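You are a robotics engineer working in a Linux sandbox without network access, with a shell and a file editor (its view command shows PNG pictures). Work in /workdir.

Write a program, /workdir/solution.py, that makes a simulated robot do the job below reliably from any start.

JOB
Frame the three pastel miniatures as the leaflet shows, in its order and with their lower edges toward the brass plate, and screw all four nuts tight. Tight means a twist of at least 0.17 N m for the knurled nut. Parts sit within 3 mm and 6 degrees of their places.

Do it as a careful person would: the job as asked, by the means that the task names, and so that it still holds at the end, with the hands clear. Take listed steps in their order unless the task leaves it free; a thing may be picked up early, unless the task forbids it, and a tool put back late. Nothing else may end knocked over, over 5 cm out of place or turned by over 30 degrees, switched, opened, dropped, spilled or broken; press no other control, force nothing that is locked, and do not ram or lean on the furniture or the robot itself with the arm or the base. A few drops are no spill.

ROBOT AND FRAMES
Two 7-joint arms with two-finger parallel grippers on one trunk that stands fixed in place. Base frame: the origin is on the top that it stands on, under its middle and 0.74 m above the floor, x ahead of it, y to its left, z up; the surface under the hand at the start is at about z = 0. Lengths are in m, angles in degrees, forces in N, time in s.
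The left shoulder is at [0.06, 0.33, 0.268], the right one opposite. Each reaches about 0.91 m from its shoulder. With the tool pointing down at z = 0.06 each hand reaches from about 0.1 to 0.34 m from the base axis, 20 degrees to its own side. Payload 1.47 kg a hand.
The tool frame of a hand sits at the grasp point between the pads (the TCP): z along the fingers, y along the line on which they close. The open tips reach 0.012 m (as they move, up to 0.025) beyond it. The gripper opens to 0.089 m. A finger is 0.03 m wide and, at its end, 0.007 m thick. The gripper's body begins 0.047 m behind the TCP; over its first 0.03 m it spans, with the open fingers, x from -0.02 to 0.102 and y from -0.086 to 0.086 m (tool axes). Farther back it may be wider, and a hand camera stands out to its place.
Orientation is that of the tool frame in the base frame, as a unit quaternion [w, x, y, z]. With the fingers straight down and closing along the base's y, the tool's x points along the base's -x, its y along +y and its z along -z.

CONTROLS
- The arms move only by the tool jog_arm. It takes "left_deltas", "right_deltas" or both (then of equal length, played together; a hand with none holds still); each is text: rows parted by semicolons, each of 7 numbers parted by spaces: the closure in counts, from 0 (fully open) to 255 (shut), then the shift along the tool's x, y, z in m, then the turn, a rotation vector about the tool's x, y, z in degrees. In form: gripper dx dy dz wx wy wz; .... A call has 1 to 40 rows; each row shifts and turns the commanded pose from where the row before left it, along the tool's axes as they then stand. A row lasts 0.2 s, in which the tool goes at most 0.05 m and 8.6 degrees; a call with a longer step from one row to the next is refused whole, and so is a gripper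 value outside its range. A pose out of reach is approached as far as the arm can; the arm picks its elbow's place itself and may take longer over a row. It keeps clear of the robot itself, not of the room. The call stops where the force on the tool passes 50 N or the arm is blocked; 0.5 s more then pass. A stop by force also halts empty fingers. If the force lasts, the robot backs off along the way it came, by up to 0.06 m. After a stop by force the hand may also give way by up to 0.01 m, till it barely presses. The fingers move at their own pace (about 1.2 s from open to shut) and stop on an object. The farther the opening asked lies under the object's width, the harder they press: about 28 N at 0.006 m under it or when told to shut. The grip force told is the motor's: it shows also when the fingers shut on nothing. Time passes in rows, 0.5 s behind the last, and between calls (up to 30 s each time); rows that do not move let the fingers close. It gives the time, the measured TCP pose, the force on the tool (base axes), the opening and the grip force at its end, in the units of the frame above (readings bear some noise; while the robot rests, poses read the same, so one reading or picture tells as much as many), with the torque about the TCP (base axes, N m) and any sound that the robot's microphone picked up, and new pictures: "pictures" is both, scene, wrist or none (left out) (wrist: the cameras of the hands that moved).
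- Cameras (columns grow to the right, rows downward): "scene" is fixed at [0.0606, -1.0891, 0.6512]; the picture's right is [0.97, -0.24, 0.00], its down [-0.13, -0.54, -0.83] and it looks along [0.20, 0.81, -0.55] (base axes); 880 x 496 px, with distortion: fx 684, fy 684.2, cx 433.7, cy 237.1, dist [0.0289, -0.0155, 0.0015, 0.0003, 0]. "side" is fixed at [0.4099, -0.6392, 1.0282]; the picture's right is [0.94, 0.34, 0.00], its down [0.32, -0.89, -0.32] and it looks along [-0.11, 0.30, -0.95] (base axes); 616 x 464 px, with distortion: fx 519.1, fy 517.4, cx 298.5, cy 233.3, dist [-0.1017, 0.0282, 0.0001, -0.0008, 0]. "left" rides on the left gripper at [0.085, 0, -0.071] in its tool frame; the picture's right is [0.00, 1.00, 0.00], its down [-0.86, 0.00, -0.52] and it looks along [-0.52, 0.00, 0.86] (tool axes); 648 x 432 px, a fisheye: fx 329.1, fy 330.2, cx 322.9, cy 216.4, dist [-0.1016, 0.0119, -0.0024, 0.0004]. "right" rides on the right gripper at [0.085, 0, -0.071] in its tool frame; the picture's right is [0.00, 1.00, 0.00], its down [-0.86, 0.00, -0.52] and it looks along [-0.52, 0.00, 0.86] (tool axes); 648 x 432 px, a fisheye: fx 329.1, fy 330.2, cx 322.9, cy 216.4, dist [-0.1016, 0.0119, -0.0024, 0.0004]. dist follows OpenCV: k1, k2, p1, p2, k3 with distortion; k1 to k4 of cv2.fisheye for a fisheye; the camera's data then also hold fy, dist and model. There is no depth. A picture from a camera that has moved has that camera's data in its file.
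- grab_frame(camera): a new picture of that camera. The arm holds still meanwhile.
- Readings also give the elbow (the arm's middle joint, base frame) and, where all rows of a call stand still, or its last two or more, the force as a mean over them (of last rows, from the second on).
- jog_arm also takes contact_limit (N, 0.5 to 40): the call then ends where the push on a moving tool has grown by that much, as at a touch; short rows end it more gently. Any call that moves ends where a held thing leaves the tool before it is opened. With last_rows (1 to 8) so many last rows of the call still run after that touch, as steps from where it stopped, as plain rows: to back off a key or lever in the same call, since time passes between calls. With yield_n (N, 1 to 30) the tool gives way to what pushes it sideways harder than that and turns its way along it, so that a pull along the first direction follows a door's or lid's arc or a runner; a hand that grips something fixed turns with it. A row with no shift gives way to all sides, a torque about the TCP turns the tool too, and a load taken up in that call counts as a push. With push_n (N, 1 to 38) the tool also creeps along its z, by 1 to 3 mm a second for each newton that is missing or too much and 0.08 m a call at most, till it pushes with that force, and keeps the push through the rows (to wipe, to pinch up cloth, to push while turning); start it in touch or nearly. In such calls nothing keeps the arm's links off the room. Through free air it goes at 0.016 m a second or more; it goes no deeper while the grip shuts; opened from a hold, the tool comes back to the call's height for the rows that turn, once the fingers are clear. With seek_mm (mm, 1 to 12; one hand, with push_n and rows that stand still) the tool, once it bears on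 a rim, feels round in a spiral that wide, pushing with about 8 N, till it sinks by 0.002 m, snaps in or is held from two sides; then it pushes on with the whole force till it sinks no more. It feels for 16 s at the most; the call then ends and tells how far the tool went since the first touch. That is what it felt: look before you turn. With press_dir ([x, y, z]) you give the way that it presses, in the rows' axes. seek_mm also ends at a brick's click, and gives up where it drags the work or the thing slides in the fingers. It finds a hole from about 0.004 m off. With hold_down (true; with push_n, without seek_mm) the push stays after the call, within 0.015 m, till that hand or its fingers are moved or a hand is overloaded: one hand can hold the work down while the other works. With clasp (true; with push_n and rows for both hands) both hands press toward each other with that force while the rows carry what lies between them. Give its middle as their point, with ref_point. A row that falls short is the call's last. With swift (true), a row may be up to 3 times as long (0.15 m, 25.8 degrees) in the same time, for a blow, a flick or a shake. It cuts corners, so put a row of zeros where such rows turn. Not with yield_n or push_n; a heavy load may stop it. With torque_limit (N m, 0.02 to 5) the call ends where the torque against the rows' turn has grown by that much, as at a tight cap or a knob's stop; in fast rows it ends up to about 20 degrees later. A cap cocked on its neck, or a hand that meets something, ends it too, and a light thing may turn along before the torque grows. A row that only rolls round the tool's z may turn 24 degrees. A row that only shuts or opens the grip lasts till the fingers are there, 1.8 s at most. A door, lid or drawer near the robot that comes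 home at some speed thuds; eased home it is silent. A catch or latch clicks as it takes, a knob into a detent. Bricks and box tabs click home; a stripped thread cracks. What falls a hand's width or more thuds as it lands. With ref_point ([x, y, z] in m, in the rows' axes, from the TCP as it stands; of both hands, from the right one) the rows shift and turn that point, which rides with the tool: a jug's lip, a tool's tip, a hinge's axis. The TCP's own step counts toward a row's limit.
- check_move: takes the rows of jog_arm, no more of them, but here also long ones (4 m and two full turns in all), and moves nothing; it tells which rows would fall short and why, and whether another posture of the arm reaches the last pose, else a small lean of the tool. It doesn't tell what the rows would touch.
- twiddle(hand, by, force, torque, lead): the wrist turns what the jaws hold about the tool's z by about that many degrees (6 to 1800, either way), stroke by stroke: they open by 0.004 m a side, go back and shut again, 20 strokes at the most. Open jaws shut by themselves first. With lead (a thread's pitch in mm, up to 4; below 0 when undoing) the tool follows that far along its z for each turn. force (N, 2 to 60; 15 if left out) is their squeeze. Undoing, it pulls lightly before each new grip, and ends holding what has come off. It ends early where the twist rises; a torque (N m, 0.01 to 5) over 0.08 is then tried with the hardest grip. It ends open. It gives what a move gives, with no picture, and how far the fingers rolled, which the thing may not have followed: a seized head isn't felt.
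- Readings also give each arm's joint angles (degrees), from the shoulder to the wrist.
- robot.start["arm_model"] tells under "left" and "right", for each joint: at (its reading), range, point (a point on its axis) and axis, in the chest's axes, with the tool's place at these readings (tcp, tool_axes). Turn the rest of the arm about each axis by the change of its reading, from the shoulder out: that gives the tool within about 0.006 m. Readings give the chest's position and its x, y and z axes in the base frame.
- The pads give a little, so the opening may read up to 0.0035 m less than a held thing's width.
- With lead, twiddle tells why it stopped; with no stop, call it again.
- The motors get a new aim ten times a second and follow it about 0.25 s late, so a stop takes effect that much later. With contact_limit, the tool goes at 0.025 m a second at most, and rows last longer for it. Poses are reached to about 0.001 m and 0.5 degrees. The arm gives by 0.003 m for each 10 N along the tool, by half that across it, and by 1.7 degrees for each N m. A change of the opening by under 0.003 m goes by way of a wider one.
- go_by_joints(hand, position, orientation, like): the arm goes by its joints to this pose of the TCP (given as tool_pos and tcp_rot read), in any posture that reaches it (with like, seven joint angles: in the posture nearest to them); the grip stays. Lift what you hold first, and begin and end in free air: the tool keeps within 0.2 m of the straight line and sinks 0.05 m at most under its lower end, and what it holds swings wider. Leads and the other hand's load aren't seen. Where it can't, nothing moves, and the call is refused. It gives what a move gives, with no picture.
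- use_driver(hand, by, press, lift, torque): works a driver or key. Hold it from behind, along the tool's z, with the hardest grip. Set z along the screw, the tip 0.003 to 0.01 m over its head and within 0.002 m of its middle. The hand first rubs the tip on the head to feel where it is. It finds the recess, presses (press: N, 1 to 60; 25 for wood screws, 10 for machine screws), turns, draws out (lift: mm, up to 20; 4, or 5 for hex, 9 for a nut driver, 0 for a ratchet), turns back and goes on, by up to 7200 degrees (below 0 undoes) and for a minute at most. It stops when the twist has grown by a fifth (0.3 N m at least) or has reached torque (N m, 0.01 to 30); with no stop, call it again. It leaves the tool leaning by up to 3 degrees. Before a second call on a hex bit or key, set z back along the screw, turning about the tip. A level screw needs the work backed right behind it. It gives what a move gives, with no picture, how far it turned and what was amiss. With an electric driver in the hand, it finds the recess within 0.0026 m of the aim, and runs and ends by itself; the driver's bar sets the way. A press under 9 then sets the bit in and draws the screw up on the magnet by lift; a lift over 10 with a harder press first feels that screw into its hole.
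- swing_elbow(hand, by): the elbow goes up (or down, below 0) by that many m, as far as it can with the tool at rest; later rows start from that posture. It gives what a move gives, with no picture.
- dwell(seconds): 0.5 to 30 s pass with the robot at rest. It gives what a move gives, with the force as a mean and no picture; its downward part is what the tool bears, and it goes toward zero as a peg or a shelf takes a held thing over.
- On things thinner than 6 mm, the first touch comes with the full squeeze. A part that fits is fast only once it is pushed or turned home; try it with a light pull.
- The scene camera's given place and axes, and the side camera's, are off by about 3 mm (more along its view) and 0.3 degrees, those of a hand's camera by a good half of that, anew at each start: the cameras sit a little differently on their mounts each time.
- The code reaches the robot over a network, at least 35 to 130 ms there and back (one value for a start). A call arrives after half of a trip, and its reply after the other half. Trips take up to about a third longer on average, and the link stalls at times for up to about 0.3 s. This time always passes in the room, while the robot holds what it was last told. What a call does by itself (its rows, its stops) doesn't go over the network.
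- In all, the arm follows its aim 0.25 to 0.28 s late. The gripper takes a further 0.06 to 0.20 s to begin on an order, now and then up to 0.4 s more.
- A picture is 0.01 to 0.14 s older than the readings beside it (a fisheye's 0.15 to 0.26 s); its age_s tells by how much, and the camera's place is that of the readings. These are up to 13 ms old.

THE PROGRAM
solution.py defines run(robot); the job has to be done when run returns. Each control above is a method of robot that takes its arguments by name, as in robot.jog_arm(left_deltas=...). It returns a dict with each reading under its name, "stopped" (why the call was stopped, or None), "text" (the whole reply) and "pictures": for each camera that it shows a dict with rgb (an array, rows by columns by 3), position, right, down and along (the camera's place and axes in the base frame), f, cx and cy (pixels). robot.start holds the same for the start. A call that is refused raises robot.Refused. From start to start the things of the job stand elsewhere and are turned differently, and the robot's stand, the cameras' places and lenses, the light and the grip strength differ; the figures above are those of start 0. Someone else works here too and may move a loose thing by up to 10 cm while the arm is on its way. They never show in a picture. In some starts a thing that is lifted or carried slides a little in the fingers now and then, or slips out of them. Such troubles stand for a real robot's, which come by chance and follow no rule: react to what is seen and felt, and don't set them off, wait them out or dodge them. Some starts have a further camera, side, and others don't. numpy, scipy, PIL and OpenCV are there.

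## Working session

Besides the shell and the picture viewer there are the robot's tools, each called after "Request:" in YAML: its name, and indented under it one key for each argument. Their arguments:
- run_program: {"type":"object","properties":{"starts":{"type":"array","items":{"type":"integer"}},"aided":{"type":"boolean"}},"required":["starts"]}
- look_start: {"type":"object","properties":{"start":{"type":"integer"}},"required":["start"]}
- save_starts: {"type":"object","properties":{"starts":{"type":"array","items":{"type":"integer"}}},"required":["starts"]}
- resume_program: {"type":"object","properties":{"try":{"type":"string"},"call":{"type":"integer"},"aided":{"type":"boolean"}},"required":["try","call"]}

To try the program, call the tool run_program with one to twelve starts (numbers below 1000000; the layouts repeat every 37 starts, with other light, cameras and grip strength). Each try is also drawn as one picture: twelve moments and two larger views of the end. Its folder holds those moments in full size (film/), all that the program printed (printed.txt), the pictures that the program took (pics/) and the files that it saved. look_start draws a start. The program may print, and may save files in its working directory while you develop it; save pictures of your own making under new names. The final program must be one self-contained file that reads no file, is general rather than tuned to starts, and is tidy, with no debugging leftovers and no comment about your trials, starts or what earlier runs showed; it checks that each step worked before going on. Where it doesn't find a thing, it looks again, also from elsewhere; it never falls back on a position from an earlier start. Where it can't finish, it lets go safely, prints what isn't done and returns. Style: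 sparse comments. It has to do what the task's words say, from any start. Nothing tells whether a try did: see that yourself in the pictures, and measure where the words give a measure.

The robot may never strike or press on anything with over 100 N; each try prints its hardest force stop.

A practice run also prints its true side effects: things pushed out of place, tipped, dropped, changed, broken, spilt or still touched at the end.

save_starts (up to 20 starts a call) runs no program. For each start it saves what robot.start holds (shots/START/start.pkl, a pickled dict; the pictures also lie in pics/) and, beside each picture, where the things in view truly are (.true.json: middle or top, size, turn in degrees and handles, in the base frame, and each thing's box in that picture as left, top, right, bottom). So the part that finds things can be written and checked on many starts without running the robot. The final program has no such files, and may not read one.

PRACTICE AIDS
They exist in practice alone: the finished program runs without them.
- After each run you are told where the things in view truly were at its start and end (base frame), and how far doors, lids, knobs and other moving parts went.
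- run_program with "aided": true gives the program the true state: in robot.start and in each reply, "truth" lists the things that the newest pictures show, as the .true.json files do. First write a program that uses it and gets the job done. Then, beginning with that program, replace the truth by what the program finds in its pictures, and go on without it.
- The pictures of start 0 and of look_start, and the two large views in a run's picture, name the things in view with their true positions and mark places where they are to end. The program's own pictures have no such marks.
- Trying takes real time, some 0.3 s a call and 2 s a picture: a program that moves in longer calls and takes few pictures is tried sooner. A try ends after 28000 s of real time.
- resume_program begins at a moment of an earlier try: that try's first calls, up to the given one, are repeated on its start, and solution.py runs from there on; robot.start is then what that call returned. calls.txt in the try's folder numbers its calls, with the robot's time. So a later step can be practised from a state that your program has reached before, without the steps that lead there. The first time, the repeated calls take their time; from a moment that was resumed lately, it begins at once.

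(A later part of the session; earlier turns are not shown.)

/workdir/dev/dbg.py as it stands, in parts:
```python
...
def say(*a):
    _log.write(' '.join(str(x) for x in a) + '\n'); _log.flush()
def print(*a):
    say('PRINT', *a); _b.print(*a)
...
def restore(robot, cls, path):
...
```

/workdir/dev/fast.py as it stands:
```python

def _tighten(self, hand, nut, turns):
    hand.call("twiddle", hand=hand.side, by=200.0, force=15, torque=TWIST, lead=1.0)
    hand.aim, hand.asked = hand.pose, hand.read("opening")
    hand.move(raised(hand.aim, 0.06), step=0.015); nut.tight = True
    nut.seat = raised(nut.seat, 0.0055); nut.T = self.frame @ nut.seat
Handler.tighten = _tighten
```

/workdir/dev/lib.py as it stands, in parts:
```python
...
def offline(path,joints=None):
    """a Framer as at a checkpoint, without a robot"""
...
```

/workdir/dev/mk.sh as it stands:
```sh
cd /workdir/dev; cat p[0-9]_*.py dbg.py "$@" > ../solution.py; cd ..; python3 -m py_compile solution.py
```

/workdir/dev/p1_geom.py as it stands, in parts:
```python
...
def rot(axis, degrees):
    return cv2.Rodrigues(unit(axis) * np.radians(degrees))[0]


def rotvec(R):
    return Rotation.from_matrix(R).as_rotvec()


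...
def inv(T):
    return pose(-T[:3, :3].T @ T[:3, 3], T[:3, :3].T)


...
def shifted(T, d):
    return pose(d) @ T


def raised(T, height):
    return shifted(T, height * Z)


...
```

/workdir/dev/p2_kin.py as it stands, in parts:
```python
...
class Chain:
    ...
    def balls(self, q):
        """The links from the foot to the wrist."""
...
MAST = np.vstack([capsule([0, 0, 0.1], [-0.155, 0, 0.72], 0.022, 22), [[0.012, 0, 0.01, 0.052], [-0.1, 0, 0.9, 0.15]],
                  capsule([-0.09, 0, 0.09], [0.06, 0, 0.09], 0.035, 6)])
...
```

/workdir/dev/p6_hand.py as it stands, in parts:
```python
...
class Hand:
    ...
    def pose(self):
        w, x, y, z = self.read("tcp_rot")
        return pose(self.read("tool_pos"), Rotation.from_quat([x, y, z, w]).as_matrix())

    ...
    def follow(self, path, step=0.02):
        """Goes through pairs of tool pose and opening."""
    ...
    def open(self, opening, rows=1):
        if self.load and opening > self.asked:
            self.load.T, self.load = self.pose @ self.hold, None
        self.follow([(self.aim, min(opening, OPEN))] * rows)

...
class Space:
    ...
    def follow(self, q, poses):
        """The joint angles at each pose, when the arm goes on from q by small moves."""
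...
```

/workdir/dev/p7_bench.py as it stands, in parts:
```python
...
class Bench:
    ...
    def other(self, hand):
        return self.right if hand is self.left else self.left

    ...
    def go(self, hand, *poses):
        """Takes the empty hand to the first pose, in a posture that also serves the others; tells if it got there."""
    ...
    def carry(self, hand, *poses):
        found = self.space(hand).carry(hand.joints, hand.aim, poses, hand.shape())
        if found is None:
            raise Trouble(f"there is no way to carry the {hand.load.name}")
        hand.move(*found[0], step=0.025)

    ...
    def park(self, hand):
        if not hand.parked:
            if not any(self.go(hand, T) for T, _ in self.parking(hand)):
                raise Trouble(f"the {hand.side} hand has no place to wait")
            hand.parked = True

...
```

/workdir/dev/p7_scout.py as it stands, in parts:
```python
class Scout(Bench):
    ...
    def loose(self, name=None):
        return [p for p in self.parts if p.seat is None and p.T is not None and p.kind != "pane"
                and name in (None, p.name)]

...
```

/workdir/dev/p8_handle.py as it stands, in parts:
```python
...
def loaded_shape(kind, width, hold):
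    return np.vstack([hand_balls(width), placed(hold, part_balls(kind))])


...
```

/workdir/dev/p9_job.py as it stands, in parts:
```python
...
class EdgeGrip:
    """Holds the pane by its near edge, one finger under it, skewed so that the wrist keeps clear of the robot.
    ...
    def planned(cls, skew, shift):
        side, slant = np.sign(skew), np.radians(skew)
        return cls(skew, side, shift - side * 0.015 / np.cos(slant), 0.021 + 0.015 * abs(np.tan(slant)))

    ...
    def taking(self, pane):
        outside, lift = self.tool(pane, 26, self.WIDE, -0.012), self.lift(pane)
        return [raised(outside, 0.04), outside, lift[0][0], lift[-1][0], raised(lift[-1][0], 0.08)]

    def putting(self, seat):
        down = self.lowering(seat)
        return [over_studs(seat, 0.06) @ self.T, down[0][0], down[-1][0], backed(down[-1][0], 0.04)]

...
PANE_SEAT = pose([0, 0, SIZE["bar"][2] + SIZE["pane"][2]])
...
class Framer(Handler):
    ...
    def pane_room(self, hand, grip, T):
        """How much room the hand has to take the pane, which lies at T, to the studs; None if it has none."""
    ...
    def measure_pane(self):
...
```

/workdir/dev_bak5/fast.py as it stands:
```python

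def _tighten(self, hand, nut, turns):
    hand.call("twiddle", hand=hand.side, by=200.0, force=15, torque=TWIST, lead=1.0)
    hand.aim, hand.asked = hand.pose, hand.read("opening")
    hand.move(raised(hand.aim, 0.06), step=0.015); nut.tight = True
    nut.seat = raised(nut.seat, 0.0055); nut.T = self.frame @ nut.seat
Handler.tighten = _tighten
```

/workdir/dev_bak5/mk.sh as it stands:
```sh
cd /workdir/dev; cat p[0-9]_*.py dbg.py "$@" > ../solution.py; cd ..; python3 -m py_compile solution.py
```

Request:
run_program:
  starts: [78,126,98,109,110,103]
  aided: true

```text
start 78: the program ran to its end; ended at 853 s after 464 calls; force stops 0; side effects: none; picture: runs/038_start78/film.png
truly, at the start (base frame, m): sunset miniature middle [0.209, -0.291, 0.016], turned -43.0 degrees; birch miniature middle [0.047, -0.488, 0.006], turned 29.0 degrees; moonlight miniature middle [0.201, -0.195, 0.016], turned 108.0 degrees; spacer bar middle [0.067, -0.177, 0.007], turned 155.0 degrees; spacer bar middle [0.242, -0.625, 0.017], turned 53.0 degrees; acrylic pane middle [0.273, 0.025, 0.04], turned 0.0 degrees; knurled nut middle [0.434, -0.515, 0.012], turned -68.0 degrees; knurled nut middle [0.345, -0.454, 0.018], turned 7.0 degrees; knurled nut middle [0.278, -0.536, 0.018], turned 2.0 degrees; knurled nut middle [0.391, -0.572, 0.018], turned -1.0 degrees; leaflet middle [0.551, -0.27, 0.133], turned -89.0 degrees; frame back middle [0.328, -0.25, 0.03], turned -90.0 degrees; framing work board middle [0.273, -0.25, 0.019], turned -90.0 degrees
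truly, at the end (base frame, m): sunset miniature middle [0.331, -0.179, 0.028], turned -90.0 degrees; birch miniature middle [0.331, -0.251, 0.028], turned -90.0 degrees; moonlight miniature middle [0.331, -0.322, 0.028], turned -90.0 degrees; spacer bar middle [0.327, -0.131, 0.032], turned 90.0 degrees; spacer bar middle [0.327, -0.369, 0.032], turned -90.0 degrees; acrylic pane middle [0.326, -0.249, 0.04], turned -90.0 degrees; knurled nut middle [0.372, -0.131, 0.055], turned -173.0 degrees; knurled nut middle [0.282, -0.131, 0.055], turned 168.0 degrees; knurled nut middle [0.372, -0.369, 0.055], turned 162.0 degrees; knurled nut middle [0.282, -0.369, 0.055], turned 158.0 degrees
Trying again: the moonlight slipped out of the fingers.
Trying again: the left hand fell short.

start 126: the program ran to its end; ended at 1426 s after 816 calls; force stops 0; side effects: none; picture: runs/038_start126/film.png
truly, at the start (base frame, m): sunset miniature middle [0.358, -0.615, 0.016], turned 30.0 degrees; birch miniature middle [0.19, -0.186, 0.011], turned -40.0 degrees; moonlight miniature middle [0.184, -0.471, 0.011], turned 39.0 degrees; spacer bar middle [0.422, -0.472, 0.017], turned 6.0 degrees; spacer bar middle [0.475, -0.598, 0.017], turned 167.0 degrees; acrylic pane middle [0.373, 0.025, 0.04], turned 0.0 degrees; knurled nut middle [0.312, -0.243, 0.018], turned 61.0 degrees; knurled nut middle [0.321, -0.463, 0.018], turned 28.0 degrees; knurled nut middle [0.215, -0.27, 0.013], turned 45.0 degrees; knurled nut middle [0.294, -0.291, 0.018], turned -42.0 degrees; frame back middle [0.428, -0.25, 0.03], turned -90.0 degrees; framing work board middle [0.373, -0.25, 0.019], turned -90.0 degrees; leaflet middle [0.642, -0.249, 0.133],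 turned -92.0 degrees
truly, at the end (base frame, m): sunset miniature middle [0.43, -0.178, 0.028], turned -90.0 degrees; birch miniature middle [0.43, -0.25, 0.028], turned -90.0 degrees; moonlight miniature middle [0.43, -0.322, 0.028], turned -90.0 degrees; spacer bar middle [0.427, -0.13, 0.032], turned -90.0 degrees; spacer bar middle [0.426, -0.368, 0.032], turned 90.0 degrees; acrylic pane middle [0.425, -0.249, 0.04], turned -90.0 degrees; knurled nut middle [0.381, -0.13, 0.055], turned -142.0 degrees; knurled nut middle [0.471, -0.368, 0.055], turned -172.0 degrees; knurled nut middle [0.381, -0.368, 0.055], turned -75.0 degrees; knurled nut middle [0.471, -0.13, 0.055], turned -151.0 degrees
Trying again: the birch cannot reach its seat.
Trying again: the birch is not where it was seen.
Trying again: the pane does not go onto the studs.
Trying again: the nut cannot be made out in the fingers.

start 98: the program ran to its end; ended at 730 s after 433 calls; force stops 0; side effects: none; picture: runs/038_start98/film.png
truly, at the start (base frame, m): sunset miniature middle [0.308, 0.043, 0.016], turned -136.0 degrees; birch miniature middle [0.162, 0.153, 0.006], turned -31.0 degrees; moonlight miniature middle [0.149, 0.007, 0.006], turned 11.0 degrees; spacer bar middle [0.391, -0.224, 0.017], turned -156.0 degrees; spacer bar middle [0.287, -0.221, 0.017], turned 163.0 degrees; acrylic pane middle [0.373, 0.425, 0.04], turned 0.0 degrees; knurled nut middle [0.275, 0.128, 0.018], turned -2.0 degrees; knurled nut middle [0.197, -0.129, 0.008], turned 29.0 degrees; knurled nut middle [0.317, 0.222, 0.018], turned 167.0 degrees; knurled nut middle [0.339, -0.083, 0.018], turned -93.0 degrees; frame back middle [0.428, 0.15, 0.03], turned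 -90.0 degrees; framing work board middle [0.373, 0.15, 0.019], turned -90.0 degrees; leaflet middle [0.644, 0.128, 0.133], turned -90.0 degrees
truly, at the end (base frame, m): sunset miniature middle [0.431, 0.22, 0.028], turned -90.0 degrees; birch miniature middle [0.431, 0.148, 0.028], turned -90.0 degrees; moonlight miniature middle [0.432, 0.077, 0.028], turned -90.0 degrees; spacer bar middle [0.427, 0.267, 0.032], turned 90.0 degrees; spacer bar middle [0.427, 0.029, 0.032], turned 90.0 degrees; acrylic pane middle [0.427, 0.148, 0.04], turned 90.0 degrees; knurled nut middle [0.472, 0.029, 0.055], turned 157.0 degrees; knurled nut middle [0.472, 0.267, 0.055], turned -172.0 degrees; knurled nut middle [0.382, 0.267, 0.055], turned -32.0 degrees; knurled nut middle [0.382, 0.029, 0.055], turned 64.0 degrees
Trying again: the sunset is not where it was seen.

start 109: the program ran to its end; ended at 909 s after 571 calls; force stops 0; side effects: none; picture: runs/038_start109/film.png
truly, at the start (base frame, m): sunset miniature middle [0.221, -0.477, 0.015], turned -3.0 degrees; birch miniature middle [0.26, -0.398, 0.016], turned -90.0 degrees; moonlight miniature middle [0.242, -0.171, 0.016], turned -65.0 degrees; spacer bar middle [0.433, -0.505, 0.017], turned -90.0 degrees; spacer bar middle [0.473, -0.6, 0.017], turned -154.0 degrees; acrylic pane middle [0.373, -0.025, 0.04], turned 0.0 degrees; knurled nut middle [0.332, -0.592, 0.018], turned -55.0 degrees; knurled nut middle [0.319, -0.452, 0.018], turned 95.0 degrees; knurled nut middle [0.403, -0.467, 0.018], turned 74.0 degrees; knurled nut middle [0.189, -0.606, 0.008], turned -82.0 degrees; frame back middle [0.428, -0.3, 0.03], turned -90.0 degrees; framing work board middle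 [0.373, -0.3, 0.019], turned -90.0 degrees; leaflet middle [0.642, -0.336, 0.133], turned -88.0 degrees
truly, at the end (base frame, m): sunset miniature middle [0.43, -0.228, 0.028], turned -91.0 degrees; birch miniature middle [0.429, -0.3, 0.028], turned -91.0 degrees; moonlight miniature middle [0.428, -0.372, 0.028], turned -90.0 degrees; spacer bar middle [0.427, -0.181, 0.032], turned -91.0 degrees; spacer bar middle [0.423, -0.419, 0.032], turned 89.0 degrees; acrylic pane middle [0.426, -0.3, 0.04], turned -91.0 degrees; knurled nut middle [0.378, -0.418, 0.055], turned 103.0 degrees; knurled nut middle [0.468, -0.419, 0.055], turned -100.0 degrees; knurled nut middle [0.382, -0.18, 0.055], turned -120.0 degrees; knurled nut middle [0.472, -0.181, 0.055], turned 12.0 degrees
Trying again: the nut slipped out of the fingers.
Trying again: the nut slipped out of the fingers.
Trying again: the nut slipped out of the fingers.

start 110: the program ran to its end; ended at 1179 s after 659 calls; force stops 0; side effects: none; picture: runs/038_start110/film.png
truly, at the start (base frame, m): sunset miniature middle [0.217, -0.363, 0.014], turned 60.0 degrees; birch miniature middle [0.214, -0.086, 0.014], turned 139.0 degrees; moonlight miniature middle [0.184, -0.184, 0.011], turned 65.0 degrees; spacer bar middle [0.437, -0.466, 0.017], turned -79.0 degrees; spacer bar middle [0.471, -0.56, 0.017], turned 48.0 degrees; acrylic pane middle [0.373, 0.025, 0.04], turned 0.0 degrees; knurled nut middle [0.172, -0.275, 0.008], turned 119.0 degrees; knurled nut middle [0.312, -0.358, 0.018], turned -165.0 degrees; knurled nut middle [0.313, -0.402, 0.018], turned -165.0 degrees; knurled nut middle [0.299, -0.223, 0.018], turned -58.0 degrees; frame back middle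 [0.428, -0.25, 0.03], turned -90.0 degrees; framing work board middle [0.373, -0.25, 0.019], turned -90.0 degrees; leaflet middle [0.648, -0.231, 0.133], turned -89.0 degrees
truly, at the end (base frame, m): sunset miniature middle [0.431, -0.179, 0.028], turned -90.0 degrees; birch miniature middle [0.431, -0.25, 0.028], turned -90.0 degrees; moonlight miniature middle [0.431, -0.322, 0.028], turned -90.0 degrees; spacer bar middle [0.428, -0.132, 0.032], turned -90.0 degrees; spacer bar middle [0.428, -0.369, 0.032], turned -90.0 degrees; acrylic pane middle [0.428, -0.249, 0.04], turned -90.0 degrees; knurled nut middle [0.382, -0.369, 0.055], turned 11.0 degrees; knurled nut middle [0.383, -0.131, 0.055], turned -7.0 degrees; knurled nut middle [0.472, -0.369, 0.055], turned -7.0 degrees; knurled nut middle [0.473, -0.131, 0.055], turned -167.0 degrees
Trying again: the right hand fell short.
Trying again: the moonlight cannot reach its seat.
Trying again: a loose part has to be moved out of the hand's way.
Trying again: the nut is not where it was seen.
Trying again: the left hand fell short.
Trying again: the left hand fell short.

start 103: the program ran to its end; ended at 790 s after 490 calls; force stops 0; side effects: none; picture: runs/038_start103/film.png
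truly, at the start (base frame, m): sunset miniature middle [0.186, -0.588, 0.011], turned 140.0 degrees; birch miniature middle [0.299, -0.126, 0.016], turned 51.0 degrees; moonlight miniature middle [0.189, -0.282, 0.011], turned -153.0 degrees; spacer bar middle [0.5, -0.466, 0.017], turned 13.0 degrees; spacer bar middle [0.347, -0.627, 0.017], turned -33.0 degrees; acrylic pane middle [0.373, 0.025, 0.04], turned 0.0 degrees; knurled nut middle [0.452, -0.569, 0.018], turned 139.0 degrees; knurled nut middle [0.188, -0.442, 0.008], turned 72.0 degrees; knurled nut middle [0.267, -0.2, 0.018], turned 178.0 degrees; knurled nut middle [0.323, -0.369, 0.018], turned 52.0 degrees; leaflet middle [0.649, -0.225, 0.133], turned -90.0 degrees; frame back middle [0.428, -0.25, 0.03], turned -90.0 degrees; framing work board middle [0.373, -0.25, 0.019], turned -90.0 degrees
truly, at the end (base frame, m): sunset miniature middle [0.43, -0.179, 0.028], turned -90.0 degrees; birch miniature middle [0.43, -0.251, 0.028], turned -90.0 degrees; moonlight miniature middle [0.431, -0.323, 0.028], turned -90.0 degrees; spacer bar middle [0.426, -0.133, 0.032], turned -90.0 degrees; spacer bar middle [0.426, -0.37, 0.032], turned -90.0 degrees; acrylic pane middle [0.426, -0.252, 0.04], turned -90.0 degrees; knurled nut middle [0.381, -0.37, 0.055], turned -56.0 degrees; knurled nut middle [0.471, -0.132, 0.055], turned -36.0 degrees; knurled nut middle [0.471, -0.37, 0.055], turned -24.0 degrees; knurled nut middle [0.381, -0.132, 0.055], turned -147.0 degrees
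Trying again: the moonlight needs another grip.
```

```bash
cd /workdir; cat dev/lg.sh dev/sum.sh; for r in 038_start78 038_start110; do echo "=== $r"; grep -v "DEV\| view " runs/$r/log.txt | grep -B7 -A4 "fell short$" | cut -c1-260; done
```

```text
# lg.sh run pattern before after
grep -m${5:-1} -B$3 -A$4 -- "$2" /workdir/runs/$1/log.txt | sed -E "s/\{\"(left|right) joints allow[^}]*\}//; s/ +/ /g; s/<run<<module>|<run//; s/np.float64//g; s/([0-9]\.[0-9]{4})[0-9]+/\1/g" | cut -c1-${W:-200}
# sum.sh RUNGLOB [extra pattern]: the story of each run
for d in /workdir/runs/$1; do echo "== $(basename $d) $(grep '^CHECKPOINT' $d/log.txt | awk '$3=="mounted"{printf "%s%s ", substr($4,1,1),$2}') $(grep '^END' $d/log.txt)"; grep -E "^(TROUBLE|CRASH|PRINT Stop|HOOKED False|CHECKPOINT [0-9]+ (trouble|recover)|  gauged [a-z]+ SLID|${2:-zzz})" $d/log.txt | sed 's/CHECKPOINT/  @/; s/TROUBLE in/T/; s/  */ /g' | cut -c1-${W:-150} | head -${N:-14}; done
=== 038_start78
    r go_ #272 470s [-0.1499 -0.6935  0.2597] o0.0225 F [0.0, -0.1, -0.3] [-118  -11   -2  123    0   67    0]   swing<go<<genexpr><park
    l jog #274 472s [ 0.2607 -0.256   0.0835] o0.0040 F [0.5, -0.3, -1.2]    follow<move<hook_pane
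    l jog #276 476s [ 0.2605 -0.2562  0.0762] o0.0040 F [-0.5, 0.2, -1.5]    feel<hook_pane<lay_pane
  ARRIVE off [ 0.1 -1.2  7. ] feel<hook_pane<lay_pane<mount_pane
HOOKED True
    l jog #279 479s [ 0.2605 -0.2563  0.0764] o0.0040 F [-0.3, 0.6, -1.6]   {'left hand out of reach, approached as far as the arm can': "row 1 (row 1: the arm would meet the robot's body; short by 0.01 m and 0.0 degrees)"} follow<lay_pane<mount_pane
  ARRIVE off [0.8 0.1 9.1] follow<lay_pane<mount_pane<mount
TROUBLE in arrive the left hand fell short
PRINT Trying again: the left hand fell short.
CHECKPOINT 280 recover pane
    l jog #282 483s [ 0.2443 -0.2456  0.0802] o0.0522 F [0.3, -0.2, -0.2]   {'left hand out of reach, approached as far as the arm can': "row 3 (row 3: the arm would meet the robot's body; short by 0.004 m and 0.0 degrees)"} follow<move<withdraw<empty_hands
  ARRIVE off [ 3.4 -2.6 -0.3] follow<move<withdraw<empty_hands<recover
    l jog #284 485s [ 0.2441 -0.245   0.0955] o0.0522 F [0.5, 0.1, 0.3]   {'left hand out of reach, approached as far as the arm can': "row 2 (row 2: the arm would meet the robot's body; short by 0.014 m and 0.0 degrees)"} follow<move<withdraw<empty_hands
  ARRIVE off [ -0.5   0.6 -29.5] follow<move<withdraw<empty_hands<recover
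TROUBLE in arrive the left hand fell short
MOUNT pane
    l go_ #287 488s [ 0.2446 -0.2441  0.1553] o0.0522 F [-0.5, 0.7, -1.3] [  90   24   -2  124 -116   63   69]   swing<go<<genexpr><park
    l go_ #288 491s [0.5095 0.1273 0.1242] o0.0522 F [0.1, 0.1, -0.6] [ 48  23   3 132 -93  78  51]   swing<go<<genexpr><park
    l go_ #289 492s [0.3776 0.4876 0.1196] o0.0522 F [-1.1, 0.0, -0.5] [  8  21   6 142 -70  92  34]   swing<go<<genexpr><park
=== 038_start110
  loose moo[ 184 -184   11]t8 sun[ 218 -362   12]t13 bir[214 -86  13]t12 nut[ 312 -358   18] nut[ 313 -402   18] nut[ 300 -222   18] nut[ 172 -274    8] bar[ 437 -466   17] bar[ 471 -560   17]
    r jog #61 100s [ 0.256  -0.3758  0.1294] o0.0885 F [-0.8, 0.7, 0.1]    follow<open<take
    r jog #62 102s [ 0.2124 -0.354   0.0584] o0.0885 F [-0.5, 0.3, 0.2]    follow<move<take
  located sunset off [0.2 0.3 0.4] yaw 60/60 tilt 11/11
    r jog #65 104s [ 0.2145 -0.3526  0.0571] o0.0885 F [0.5, 0.1, 0.8]    follow<move<take
    r jog #66 107s [ 0.2145 -0.3546  0.0477] o0.0885 F [-0.2, -0.4, 0.0]    feel<take<mount
  ARRIVE off [-1.5  4.4 15.9] feel<take<mount<assemble
TROUBLE in arrive the right hand fell short
PRINT Trying again: the right hand fell short.
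CHECKPOINT 67 recover sunset
    r jog #70 112s [ 0.2119 -0.3495  0.0708] o0.0885 F [0.1, 0.4, 0.1]    follow<move<withdraw<empty_hands
    r jog #71 113s [ 0.2128 -0.3488  0.1168] o0.0885 F [-0.1, 0.3, 0.1]    follow<move<withdraw<empty_hands
--
  loose nut[ 172 -275    8] nut[  68 -772    8]
    l jog #512 922s [ 0.223  -0.2163  0.1197] o0.0327 F [-0.5, 0.4, 0.3]    follow<open<take
    l jog #513 924s [ 0.1709 -0.2696  0.0564] o0.0327 F [-0.1, -0.8, 0.2]    follow<move<take
  located nut off [-0.1 -0.   0. ] yaw -90/119 tilt 0/0
    l jog #516 926s [ 0.1716 -0.2717  0.0556] o0.0327 F [0.2, 0.5, 0.2]    follow<move<take
    l jog #517 929s [ 0.1717 -0.2744  0.0469] o0.0327 F [-0.3, -0.6, 0.7]    feel<take<mount
  ARRIVE off [-0.2  3.8 16.1] feel<take<mount<assemble
TROUBLE in arrive the left hand fell short
PRINT Trying again: the left hand fell short.
CHECKPOINT 518 recover nut
    l jog #520 933s [ 0.1718 -0.2675  0.0703] o0.0327 F [-0.2, 0.1, -0.6]    follow<move<withdraw<empty_hands
    l jog #521 934s [ 0.1712 -0.2673  0.1098] o0.0327 F [-0.2, -0.1, -0.7]   {'left hand out of reach, approached as far as the arm can': 'row 3 (row 3: the arm would meet the other arm; short by 0.006 m and 0.0 degrees)'} follow<move<withdraw<empty_hands
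--
  loose nut[  68 -772    8] nut[ 172 -275    8]
    l jog #537 956s [ 0.2054 -0.2151  0.1193] o0.0468 F [0.1, -0.9, -0.8]    follow<open<take
    l jog #538 958s [ 0.1751 -0.2769  0.0576] o0.0468 F [-0.2, 0.1, -0.4]    follow<move<take
  located nut off [ 0.2 -0.2  0. ] yaw -90/119 tilt 0/0
    l jog #541 960s [ 0.1749 -0.277   0.0567] o0.0468 F [0.2, -0.8, 0.2]    follow<move<take
    l jog #542 963s [ 0.1729 -0.2758  0.0457] o0.0468 F [-0.3, 0.3, 0.4]    feel<take<mount
  ARRIVE off [ 3.4 -2.2 14.9] feel<take<mount<assemble
TROUBLE in arrive the left hand fell short
PRINT Trying again: the left hand fell short.
CHECKPOINT 543 recover nut
    l jog #545 967s [ 0.1787 -0.2789  0.0693] o0.0468 F [-0.5, 0.6, -0.3]    follow<move<withdraw<empty_hands
    l jog #546 968s [ 0.1784 -0.2798  0.1015] o0.0468 F [-0.6, 0.1, 0.1]   {'left hand out of reach, approached as far as the arm can': 'row 3 (row 3: the arm would meet the other arm; short by 0.013 m and 0.0 degrees)'} follow<move<withdraw<empty_hands
  ARRIVE off [  0.2  -0.9 -12.4] follow<move<withdraw<empty_hands<recover
TROUBLE in arrive the left hand fell short
  > look_round
    l go_ #549 972s [ 0.211  -0.2304  0.1389] o0.0468 F [-0.5, 0.5, -0.5] [75 26  0 97  0 57 15]   swing<go<look_from<<genexpr>
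    l go_ #552 976s [ 0.2404 -0.1928  0.1391] o0.0468 F [0.8, 0.4, 0.1] [  68   21    3  105   -1   54 -109]   swing<go<look_from<<genexpr>
  loose nut[  68 -772    8] nut[ 172 -275    8]
```

```bash
cd /workdir; grep -v " view " runs/038_start126/log.txt | awk '/TOOK pane/{f=1} f{print} /recover pane/{exit}' | grep -v "go_ \|DEV r" | cut -c1-200 | head -70; grep -H "TOOK pane\|HOOKED" runs/038*/log.txt | cut -d/ -f2- | uniq -c; grep -c refused runs/038*/log.txt
```

```text
TOOK pane left 28
CHECKPOINT 316 pane held
  > lay_pane
    l jog #317 509s [ 0.368  -0.2467  0.1247] o0.0040 F [0.9, 0.1, -1.8]    follow<move<carry<lay_pane
  DEV l 0.54 1.36 -0.48 0.45 follow<move<carry<lay_pane<mount_pane<mount
    l jog #318 510s [ 0.359  -0.2462  0.0952] o0.0040 F [0.3, 0.1, -1.5]    follow<move<lay_pane
  DEV l -0.64 1.88 0.36 0.13 follow<move<lay_pane<mount_pane<mount
  watched [-1.94  0.74 -1.46 -0.71 -0.17 -1.91] off [ 0.4 -0.  -1.3] yaw -92/-92 tilt 13/13
    l jog #326 529s [ 0.3587 -0.2525  0.0856] o0.0040 F [0.2, -0.9, -1.4]    follow<move<lay_pane
  DEV l -0.47 0.14 1.07 0.20 follow<move<lay_pane<mount_pane<mount
  watched [ 0.01 -0.54 -0.34 -0.4   0.08  0.08] off [-0.8 -0.3 -0.8] yaw -90/-90 tilt 12/12
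  DEV l -0.37 0.84 -0.03 0.10 REST
    l jog #336 547s [ 0.3593 -0.2521  0.0809] o0.0040 F [0.0, -0.5, -2.2]    follow<move<hook_pane
  DEV l -0.53 0.48 -1.37 0.06 follow<move<hook_pane<lay_pane<mount_pane
    l jog #338 550s [ 0.36   -0.2521  0.072 ] o0.0040 F [0.3, 0.4, -0.2]  TOUCH  feel<hook_pane<lay_pane
    l jog #340 552s [ 0.3601 -0.2522  0.0719] o0.0040 F [0.8, 0.1, 0.6]  TOUCH  feel<hook_pane<lay_pane
HOOKED False
    l jog #342 554s [ 0.3597 -0.2515  0.0835] o0.0040 F [0.1, -0.2, -1.2]    follow<move<lay_pane
  DEV l -0.13 1.08 -0.77 0.13 follow<move<lay_pane<mount_pane<mount
  watched [ 0.21  0.71 -0.64 -0.18 -0.07  0.31] off [-0.  -0.2 -1.6] yaw -89/-90 tilt 12/12
  DEV l -0.33 0.88 0.13 0.16 REST
    l jog #353 576s [ 0.3589 -0.2506  0.0824] o0.0040 F [-0.4, 0.2, -1.1]    follow<move<hook_pane
  DEV l -0.23 1.39 -0.42 0.35 follow<move<hook_pane<lay_pane<mount_pane
    l jog #355 580s [ 0.3594 -0.2508  0.0718] o0.0040 F [0.2, 0.1, 1.3]  TOUCH  feel<hook_pane<lay_pane
    l jog #357 582s [ 0.3592 -0.2508  0.0717] o0.0040 F [-0.6, 0.5, 0.5]  TOUCH  feel<hook_pane<lay_pane
    l jog #359 584s [ 0.3597 -0.2512  0.0719] o0.0040 F [0.0, 1.1, 1.4]  TOUCH  feel<hook_pane<lay_pane
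HOOKED False
    l jog #361 586s [ 0.3592 -0.2499  0.084 ] o0.0040 F [0.1, -0.6, -0.8]    follow<move<lay_pane
  DEV l 0.07 2.09 -0.82 0.13 follow<move<lay_pane<mount_pane<mount
  watched [ 0.09  0.14  0.2   0.09  0.07 -0.08] off [-0.1  0.6 -2.2] yaw -90/-90 tilt 12/11
  DEV l 0.17 1.79 -0.42 0.13 RESET
    l jog #372 611s [ 0.3585 -0.2515  0.0833] o0.0040 F [0.1, -0.2, -0.9]    follow<move<hook_pane
  DEV l -0.49 -0.49 0.54 0.36 follow<move<hook_pane<lay_pane<mount_pane
    l jog #374 614s [ 0.3594 -0.251   0.072 ] o0.0040 F [-0.3, 0.2, -0.4]  TOUCH  feel<hook_pane<lay_pane
    l jog #376 616s [ 0.3595 -0.251   0.0718] o0.0040 F [0.8, 1.2, 2.3]  TOUCH  feel<hook_pane<lay_pane
HOOKED False
    l jog #378 618s [ 0.3581 -0.2513  0.0834] o0.0040 F [-0.2, -0.1, -0.8]    follow<move<lay_pane
  DEV l -0.89 0.71 -1.36 0.30 follow<move<lay_pane<mount_pane<mount
  watched [ 0.08 -0.52  0.32  0.13  0.17 -0.27] off [-0.6 -0.3 -1.6] yaw -90/-90 tilt 12/11
  DEV l -0.59 0.41 -0.86 0.32 REST
    l jog #389 640s [ 0.3594 -0.2527  0.0825] o0.0040 F [0.5, 0.2, -1.6]    follow<move<hook_pane
  DEV l -0.03 0.42 0.0 0.16 follow<move<hook_pane<lay_pane<mount_pane
    l jog #391 644s [ 0.3593 -0.2539  0.0721] o0.0040 F [0.3, 0.9, -0.5]  TOUCH  feel<hook_pane<lay_pane
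    l jog #393 646s [ 0.3592 -0.2536  0.072 ] o0.0040 F [1.1, 0.8, 2.5]    feel<hook_pane<lay_pane
  DEV l -0.23 -0.48 3.5 0.16 feel<hook_pane<lay_pane<mount_pane<mount
  ARRIVE off [-0.2 -0.5  3.5] feel<hook_pane<lay_pane<mount_pane
HOOKED False
    l jog #395 648s [ 0.3593 -0.2518  0.0843] o0.0040 F [-0.3, 0.0, -0.1]    follow<move<lay_pane
  DEV l -0.13 0.32 -0.2 0.16 follow<move<lay_pane<mount_pane<mount
  watched [ 0.07 -0.52  0.12  0.16  0.02  0.43] off [-0.8  0.2 -0.8] yaw -89/-90 tilt 12/11
  DEV l 0.17 0.22 0.0 0.16 REST
    l jog #406 671s [ 0.3586 -0.2527  0.0832] o0.0040 F [-0.1, 0.7, -0.9]    follow<move<hook_pane
  DEV l -0.18 -1.01 0.73 0.45 follow<move<hook_pane<lay_pane<mount_pane
    l jog #408 674s [ 0.359  -0.2515  0.0719] o0.0040 F [0.8, -0.1, 0.1]  TOUCH  feel<hook_pane<lay_pane
    l jog #410 677s [ 0.3588 -0.2515  0.0716] o0.0040 F [0.4, -0.1, 0.6]  TOUCH  feel<hook_pane<lay_pane
    l jog #412 679s [ 0.3589 -0.2516  0.0716] o0.0040 F [-0.2, 1.3, 2.1]  TOUCH  feel<hook_pane<lay_pane
HOOKED False
    l jog #414 681s [ 0.359  -0.2512  0.0851] o0.0040 F [-0.4, -0.3, -1.1]    follow<move<lay_pane
  DEV l -0.78 0.48 0.63 0.35 follow<move<lay_pane<mount_pane<mount
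  watched [ 0.16  0.83 -0.46  0.09 -0.18 -0.15] off [ 0.4 -0.5 -1.8] yaw -90/-90 tilt 12/12
  DEV l -0.68 0.18 1.03 0.35 RESET
    l jog #425 706s [ 0.3609 -0.2528  0.0834] o0.0040 F [-0.6, -0.8, -1.4]    follow<move<hook_pane
  DEV l 0.54 -0.81 0.2 0.35 follow<move<hook_pane<lay_pane<mount_pane
    l jog #427 709s [ 0.36   -0.2527  0.0717] o0.0040 F [0.1, -0.6, 0.2]  TOUCH  feel<hook_pane<lay_pane
    l jog #429 712s [ 0.3599 -0.2523  0.0719] o0.0040 F [-0.6, -0.4, 0.9]  TOUCH  feel<hook_pane<lay_pane
    l jog #431 714s [ 0.36   -0.2523  0.0717] o0.0040 F [-0.6, 0.3, 4.1]    feel<hook_pane<lay_pane
  DEV l -0.36 -0.31 2.5 0.21 feel<hook_pane<lay_pane<mount_pane<mount
HOOKED False
    l jog #433 716s [ 0.3597 -0.2514  0.085 ] o0.0040 F [0.3, -0.1, -1.4]    follow<move<lay_pane
  DEV l 0.34 0.59 -0.2 0.20 follow<move<lay_pane<mount_pane<mount
      1 038_start103/log.txt:TOOK pane left 20
      1 038_start103/log.txt:HOOKED True
      1 038_start109/log.txt:TOOK pane left 35
      1 038_start109/log.txt:HOOKED True
      1 038_start110/log.txt:TOOK pane left 28
      1 038_start110/log.txt:HOOKED True
      1 038_start126/log.txt:TOOK pane left 28
     10 038_start126/log.txt:HOOKED False
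      1 038_start126/log.txt:TOOK pane left 20
      1 038_start126/log.txt:HOOKED True
      1 038_start78/log.txt:TOOK pane left 35
      1 038_start78/log.txt:HOOKED True
      1 038_start98/log.txt:TOOK pane left -35
      1 038_start98/log.txt:HOOKED True
runs/038_start103/log.txt:12
runs/038_start109/log.txt:0
runs/038_start110/log.txt:0
runs/038_start126/log.txt:0
runs/038_start78/log.txt:0
runs/038_start98/log.txt:0
```

```bash
cd /workdir; grep "CHECKPOINT" runs/038_start126/log.txt | tr '\n' ';'; echo; grep -v "DEV\| view " runs/038_start126/log.txt | awk '/MOUNT pane/{f=1} f{print} /mounted pane/{exit}' | grep "loose\|TOOK\|PRINT\|pane found" | cut -c1-200; grep "CHECKPOINT" runs/038_start78/log.txt | tr '\n' ';'; grep -rl check_move dev/*.py dev/old/* | head; cd dev; cat > t_u2.py <<'E'
from lib import *
b=offline('038_start78/state_280.pkl')
l,r=b.hands
def rep(h,other,q=None):
    A=h.balls(); print(np.degrees(h.joints).round(),h.pose[:3,3])
    for name,B in (('mast',MAST),('other',other.balls()),('own',A[:13])):
        k=22 if name=='own' else 9
        d=np.linalg.norm(A[k:,None,:3]-B[None,:,:3],axis=2)-A[k:,None,3]-B[None,:,3]
        i,j=np.unravel_index(d.argmin(),d.shape); print('  ',name,'%.4f'%d.min(),i+k,j,A[i+k],B[j])
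rep(l,r)
b=offline('038_start110/state_67.pkl'); rep(b.right,b.left); print(np.degrees(b.right.chain.low),np.degrees(b.right.chain.high))
b=offline('038_start110/state_518.pkl'); rep(b.left,b.right)
b=offline('038_start110/state_543.pkl'); rep(b.left,b.right)
E
python3 t_u2.py
```

```text
CHECKPOINT 51 surveyed;CHECKPOINT 81 mounted sunset;CHECKPOINT 106 recover birch;CHECKPOINT 136 recover birch;CHECKPOINT 190 mounted birch;CHECKPOINT 220 mounted moonlight;CHECKPOINT 251 mounted bar;CHECKPOINT 281 mounted bar;CHECKPOINT 316 pane held;CHECKPOINT 512 recover pane;CHECKPOINT 564 pane held;CHECKPOINT 601 mounted pane;CHECKPOINT 632 mounted nut;CHECKPOINT 651 recover nut;CHECKPOINT 701 mounted nut;CHECKPOINT 734 recover nut;CHECKPOINT 745 moved nut;CHECKPOINT 782 mounted nut;CHECKPOINT 814 mounted nut;
  loose nut[ 321 -463   18] nut[ 295 -291   18] nut[ 216 -270   15]t42
  loose nut[ 321 -463   18] nut[ 295 -291   18] nut[ 216 -270   15]t42
  pane found True off [-0.1 -0.2  0. ] yaw -180/0 tilt 0/0
TOOK pane left 28
PRINT Trying again: the pane does not go onto the studs.
  loose nut[ 321 -463   18] nut[ 294 -291   18] nut[ 215 -270   14]t87 nut[ 312 -243   18]
  loose nut[ 321 -463   18] nut[ 294 -291   18] nut[ 215 -270   14]t87 nut[ 312 -243   18]
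  pane found True off [-0.4  0.4  0. ] yaw -1/-1 tilt 0/0
TOOK pane left 20
CHECKPOINT 49 surveyed;CHECKPOINT 79 mounted sunset;CHECKPOINT 110 mounted birch;CHECKPOINT 126 recover moonlight;CHECKPOINT 170 mounted moonlight;CHECKPOINT 200 mounted bar;CHECKPOINT 230 mounted bar;CHECKPOINT 254 pane held;CHECKPOINT 280 recover pane;CHECKPOINT 297 mounted pane;CHECKPOINT 327 mounted nut;CHECKPOINT 360 recover nut;CHECKPOINT 371 moved nut;CHECKPOINT 401 mounted nut;CHECKPOINT 431 mounted nut;CHECKPOINT 461 mounted nut;[  90.   38.   -4.  117. -120.   65.   77.] [ 0.261 -0.256  0.076]
   mast 0.0418 28 29 [ 0.06  -0.12   0.117  0.046] [0.06  0.    0.09  0.035]
   other 0.0245 100 2 [ 0.15  -0.289  0.093  0.019] [ 0.06  -0.33   0.095  0.055]
   own 0.1962 22 12 [ 0.069 -0.072  0.297  0.045] [0.044 0.184 0.455 0.06 ]
[ 69. -14. -39. 170. 137. -32.  12.] [ 0.214 -0.355  0.048]
   mast 0.2272 25 29 [ 0.183 -0.217  0.269  0.045] [0.06  0.    0.09  0.035]
   other 0.3553 23 13 [ 0.182 -0.247  0.341  0.045] [0.135 0.18  0.508 0.06 ]
   own 0.0189 60 2 [ 0.136 -0.307  0.104  0.006] [ 0.06  -0.33   0.094  0.055]
[-172.135 -113.135 -172.135   -0.135 -172.135  -92.135 -172.135] [172.135 115.135 172.135 178.135 172.135 175.135 172.135]
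[ 78.  33.   1. 108.   6.  24. -16.] [ 0.172 -0.274  0.047]
   mast 0.1260 19 9 [ 0.129 -0.023  0.415  0.055] [-0.066  0.     0.366  0.022]
   other 0.0146 60 2 [ 0.109 -0.272  0.097  0.006] [ 0.06  -0.33   0.094  0.055]
   own 0.1953 22 12 [ 0.155 -0.065  0.354  0.045] [0.071 0.2   0.467 0.06 ]
[77. 49. -2. 74. 13. 68. 40.] [ 0.173 -0.276  0.046]
   mast 0.1307 14 9 [0.12  0.082 0.42  0.058] [-0.066  0.     0.366  0.022]
   other 0.0173 30 8 [ 0.219 -0.302  0.242  0.043] [ 0.113 -0.358  0.268  0.062]
   own 0.2122 22 12 [ 0.195 -0.138  0.358  0.045] [0.086 0.152 0.423 0.06 ]
```

```bash
cd /workdir; grep -v "DEV" runs/038_start126/log.txt | awk '{print} /pane held/{exit}' | grep "loose\|TOOK\|PRINT\|MOUNT\|take_pane" | cut -c1-220 | uniq; cd dev; cat > e16.py <<'E'

def run(robot):
    b, extra = restore(robot, Framer, '038_start78/state_230.pkl')
    b.measure_pane(); seat = b.frame @ PANE_SEAT; first=True
    for shift in (0, 0.012, -0.012, 0.025, -0.025, 0.006, -0.006, 0.018, -0.018):
        for hand, turn, skew in itertools.product(b.hands, (0, 180), (10, 20, 28, 35, -10, -20, -28, -35)):
            grip, T = EdgeGrip.planned(skew, shift), b.pane.T @ pose(R=rot(Z, turn))
            room = b.pane_room(hand, grip, T)
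            if room is None: continue
            b.park(b.other(hand)); hand.open(grip.WIDE)
            take, put = grip.taking(T), grip.putting(seat)
            if not b.go(hand, *take): say('PLAN', shift, hand.side, turn, skew, 'no go'); continue
            space = b.space(hand, b.pane, *b.loose(), alone=True)
            found = space.carry(space.follow(hand.joints, take)[-1], take[-1], put, loaded_shape("pane", grip.SHUT, inv(grip.T)))
            for name, d in (('nominal', 0*X), ('down', -0.006*Z), ('near', -0.006*seat[:3,1]), ('+x', 0.006*seat[:3,0]), ('-x', -0.006*seat[:3,0])):
                poses = [hand.aim] + take[1:] + (found[0] if found else put[:1]) + [shifted(P, d) for P in put[1:] + [raised(put[-1], 0.045)]]
                rows = []
                for A, B in zip(poses, poses[1:]):
                    s = inv(A) @ B; rows.append('100 ' + ' '.join('%.6f' % v for v in np.r_[s[:3, 3], np.degrees(rotvec(s[:3, :3]))]))
                r = hand.robot.check_move(**{hand.side + '_deltas': '; '.join(rows)})
                if first: say('REPLY', {k: v for k, v in r.items() if k != 'truth'}); first = False
                say('PLAN', shift, hand.side, turn, skew, '%.1f' % (1000*room), name, len(rows), r['text'][:330].replace('\n', ' | '))
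E
sh mk.sh trace.py fast.py e16.py
```

```text
  loose moo[ 183 -471   11]t7 bir[ 191 -186   11]t8 sun[ 358 -616   16] nut[ 321 -463   18] nut[ 294 -291   18] nut[ 312 -243   18] nut[ 215 -270   14]t43 bar[ 422 -472   17] bar[ 475 -599   17]
MOUNT sunset
  loose moo[ 183 -471   11]t7 bir[ 191 -186   11]t8 sun[ 358 -615   16] nut[ 321 -463   18] nut[ 294 -291   18] nut[ 312 -243   18] nut[ 215 -270   14]t43 bar[ 422 -472   17] bar[ 475 -598   17]
TOOK sunset right 0 0.5 True
MOUNT birch
  loose moo[ 183 -471   11]t7 bir[ 190 -186   11]t8 nut[ 321 -463   18] nut[ 294 -291   18] nut[ 312 -243   18] nut[ 215 -270   14]t42 bar[ 422 -472   17] bar[ 475 -598   17]
TOOK birch right -15 1.7 True
PRINT Trying again: the birch cannot reach its seat.
  loose moo[ 183 -471   11]t7 nut[ 321 -463   18] nut[ 294 -291   18] nut[ 312 -243   18] nut[ 215 -270   14]t42 bar[ 422 -472   17] bar[ 475 -598   17] bir[  66 -770    6]
MOUNT birch
  loose moo[ 183 -471   11]t7 nut[ 321 -463   18] nut[ 294 -291   18] nut[ 312 -243   18] nut[ 215 -270   14]t42 bar[ 422 -472   17] bar[ 475 -598   17] bir[  66 -770    5]
PRINT Trying again: the birch is not where it was seen.
  loose moo[ 183 -471   11]t7 nut[ 321 -463   18] nut[ 294 -291   18] nut[ 312 -243   18] nut[ 215 -270   14]t42 bar[ 422 -472   17] bar[ 475 -598   17] bir[  85 -848    6]
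MOUNT birch
  loose moo[ 183 -471   11]t7 nut[ 321 -463   18] nut[ 294 -291   18] nut[ 312 -243   18] nut[ 215 -270   14]t42 bar[ 422 -472   17] bar[ 475 -598   17] bir[  85 -848    6]
TOOK birch right 0 0.5 True
MOUNT moonlight
  loose moo[ 183 -471   11]t8 nut[ 321 -463   18] nut[ 294 -291   18] nut[ 312 -243   18] nut[ 215 -270   14]t42 bar[ 422 -472   17] bar[ 475 -598   17]
TOOK moonlight right 15 1.7 True
MOUNT bar
  loose nut[ 321 -463   18] nut[ 294 -291   18] nut[ 312 -243   18] nut[ 215 -270   14]t42 bar[ 422 -473   17] bar[ 475 -598   17]
TOOK bar right 0 0.5 True
MOUNT bar
  loose nut[ 321 -463   18] nut[ 294 -291   18] nut[ 312 -243   18] nut[ 215 -270   14]t42 bar[ 475 -598   17]
TOOK bar right 0 0.5 True
MOUNT pane
    r go_ #282 433s [ 0.2886 -0.2596  0.1482] o0.0231 F [1.0, -0.6, 0.2] [ 16 -45   1 167   0  57   0]   swing<go<look_at<take_pane
    view 62 r look<look_at<take_pane<mount_pane<mount
  loose nut[ 321 -463   18] nut[ 295 -291   18] nut[ 216 -270   15]t42
    view 63 l look<look_at<measure_pane<take_pane<mount_pane
    view 64 r look<look_at<measure_pane<take_pane<mount_pane
    view 65 l look<look_at<measure_pane<take_pane<mount_pane
  loose nut[ 321 -463   18] nut[ 295 -291   18] nut[ 216 -270   15]t42
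    l jog #310 488s [ 0.4551 -0.0088  0.162 ] o0.0560 F [-0.1, 0.6, 0.0]    follow<open<take_pane
    l go_ #311 491s [ 0.3607 -0.0582  0.1176] o0.0560 F [-0.7, -0.7, -0.8] [ 73  46  -1  82 -41 102  55]   swing<go<take_pane
    l jog #312 492s [ 0.3595 -0.0573  0.0751] o0.0560 F [0.2, 0.8, -0.5]    follow<move<take_pane
    l jog #313 497s [ 0.3791 -0.0241  0.0568] o0.0560 F [-0.7, -0.3, 0.8]    feel<take_pane<mount_pane
    l jog #314 503s [ 0.3717 -0.0331  0.069 ] o0.0112 F [0.5, 0.2, -0.2]    follow<take_pane<mount_pane
    l jog #315 504s [ 0.3717 -0.0331  0.0688] o0.0040 F [0.1, 0.1, -0.3]    follow<open<take_pane
    l jog #316 506s [ 0.3728 -0.0344  0.1514] o0.0040 F [-0.2, -0.3, -1.2]    follow<move<take_pane
TOOK pane left 28
```

Request:
resume_program:
  try: "038_start78"
  call: 230
  aided: true

```text
start 78: the program ran to its end; ended at 412 s after 49 calls; force stops 0; side effects: none; picture: runs/039_start78/film.png
truly, at the start (base frame, m): sunset miniature middle [0.209, -0.291, 0.016], turned -43.0 degrees; birch miniature middle [0.047, -0.488, 0.006], turned 29.0 degrees; moonlight miniature middle [0.201, -0.195, 0.016], turned 108.0 degrees; spacer bar middle [0.067, -0.177, 0.007], turned 155.0 degrees; spacer bar middle [0.242, -0.625, 0.017], turned 53.0 degrees; acrylic pane middle [0.273, 0.025, 0.04], turned 0.0 degrees; knurled nut middle [0.434, -0.515, 0.012], turned -68.0 degrees; knurled nut middle [0.345, -0.454, 0.018], turned 7.0 degrees; knurled nut middle [0.278, -0.536, 0.018], turned 2.0 degrees; knurled nut middle [0.391, -0.572, 0.018], turned -1.0 degrees; leaflet middle [0.551, -0.27, 0.133], turned -89.0 degrees; frame back middle [0.328, -0.25, 0.03], turned -90.0 degrees; framing work board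 middle [0.273, -0.25, 0.019], turned -90.0 degrees
truly, at the end (base frame, m): sunset miniature middle [0.332, -0.178, 0.028], turned -90.0 degrees; birch miniature middle [0.334, -0.25, 0.029], turned -90.0 degrees; moonlight miniature middle [0.321, -0.321, 0.029], turned -90.0 degrees; spacer bar middle [0.328, -0.13, 0.032], turned 90.0 degrees; spacer bar middle [0.328, -0.368, 0.032], turned -90.0 degrees; acrylic pane middle [0.273, 0.025, 0.04], turned 0.0 degrees; knurled nut middle [0.434, -0.515, 0.012], turned -67.0 degrees; knurled nut middle [0.345, -0.454, 0.018], turned 7.0 degrees; knurled nut middle [0.278, -0.536, 0.018], turned 2.0 degrees; knurled nut middle [0.391, -0.572, 0.018], turned -1.0 degrees; framing work board middle [0.273, -0.25, 0.019], turned -90.0 degrees; frame back middle [0.328, -0.25, 0.03], turned -90.0 degrees; leaflet middle [0.551, -0.27, 0.133], turned -89.0 degrees
```

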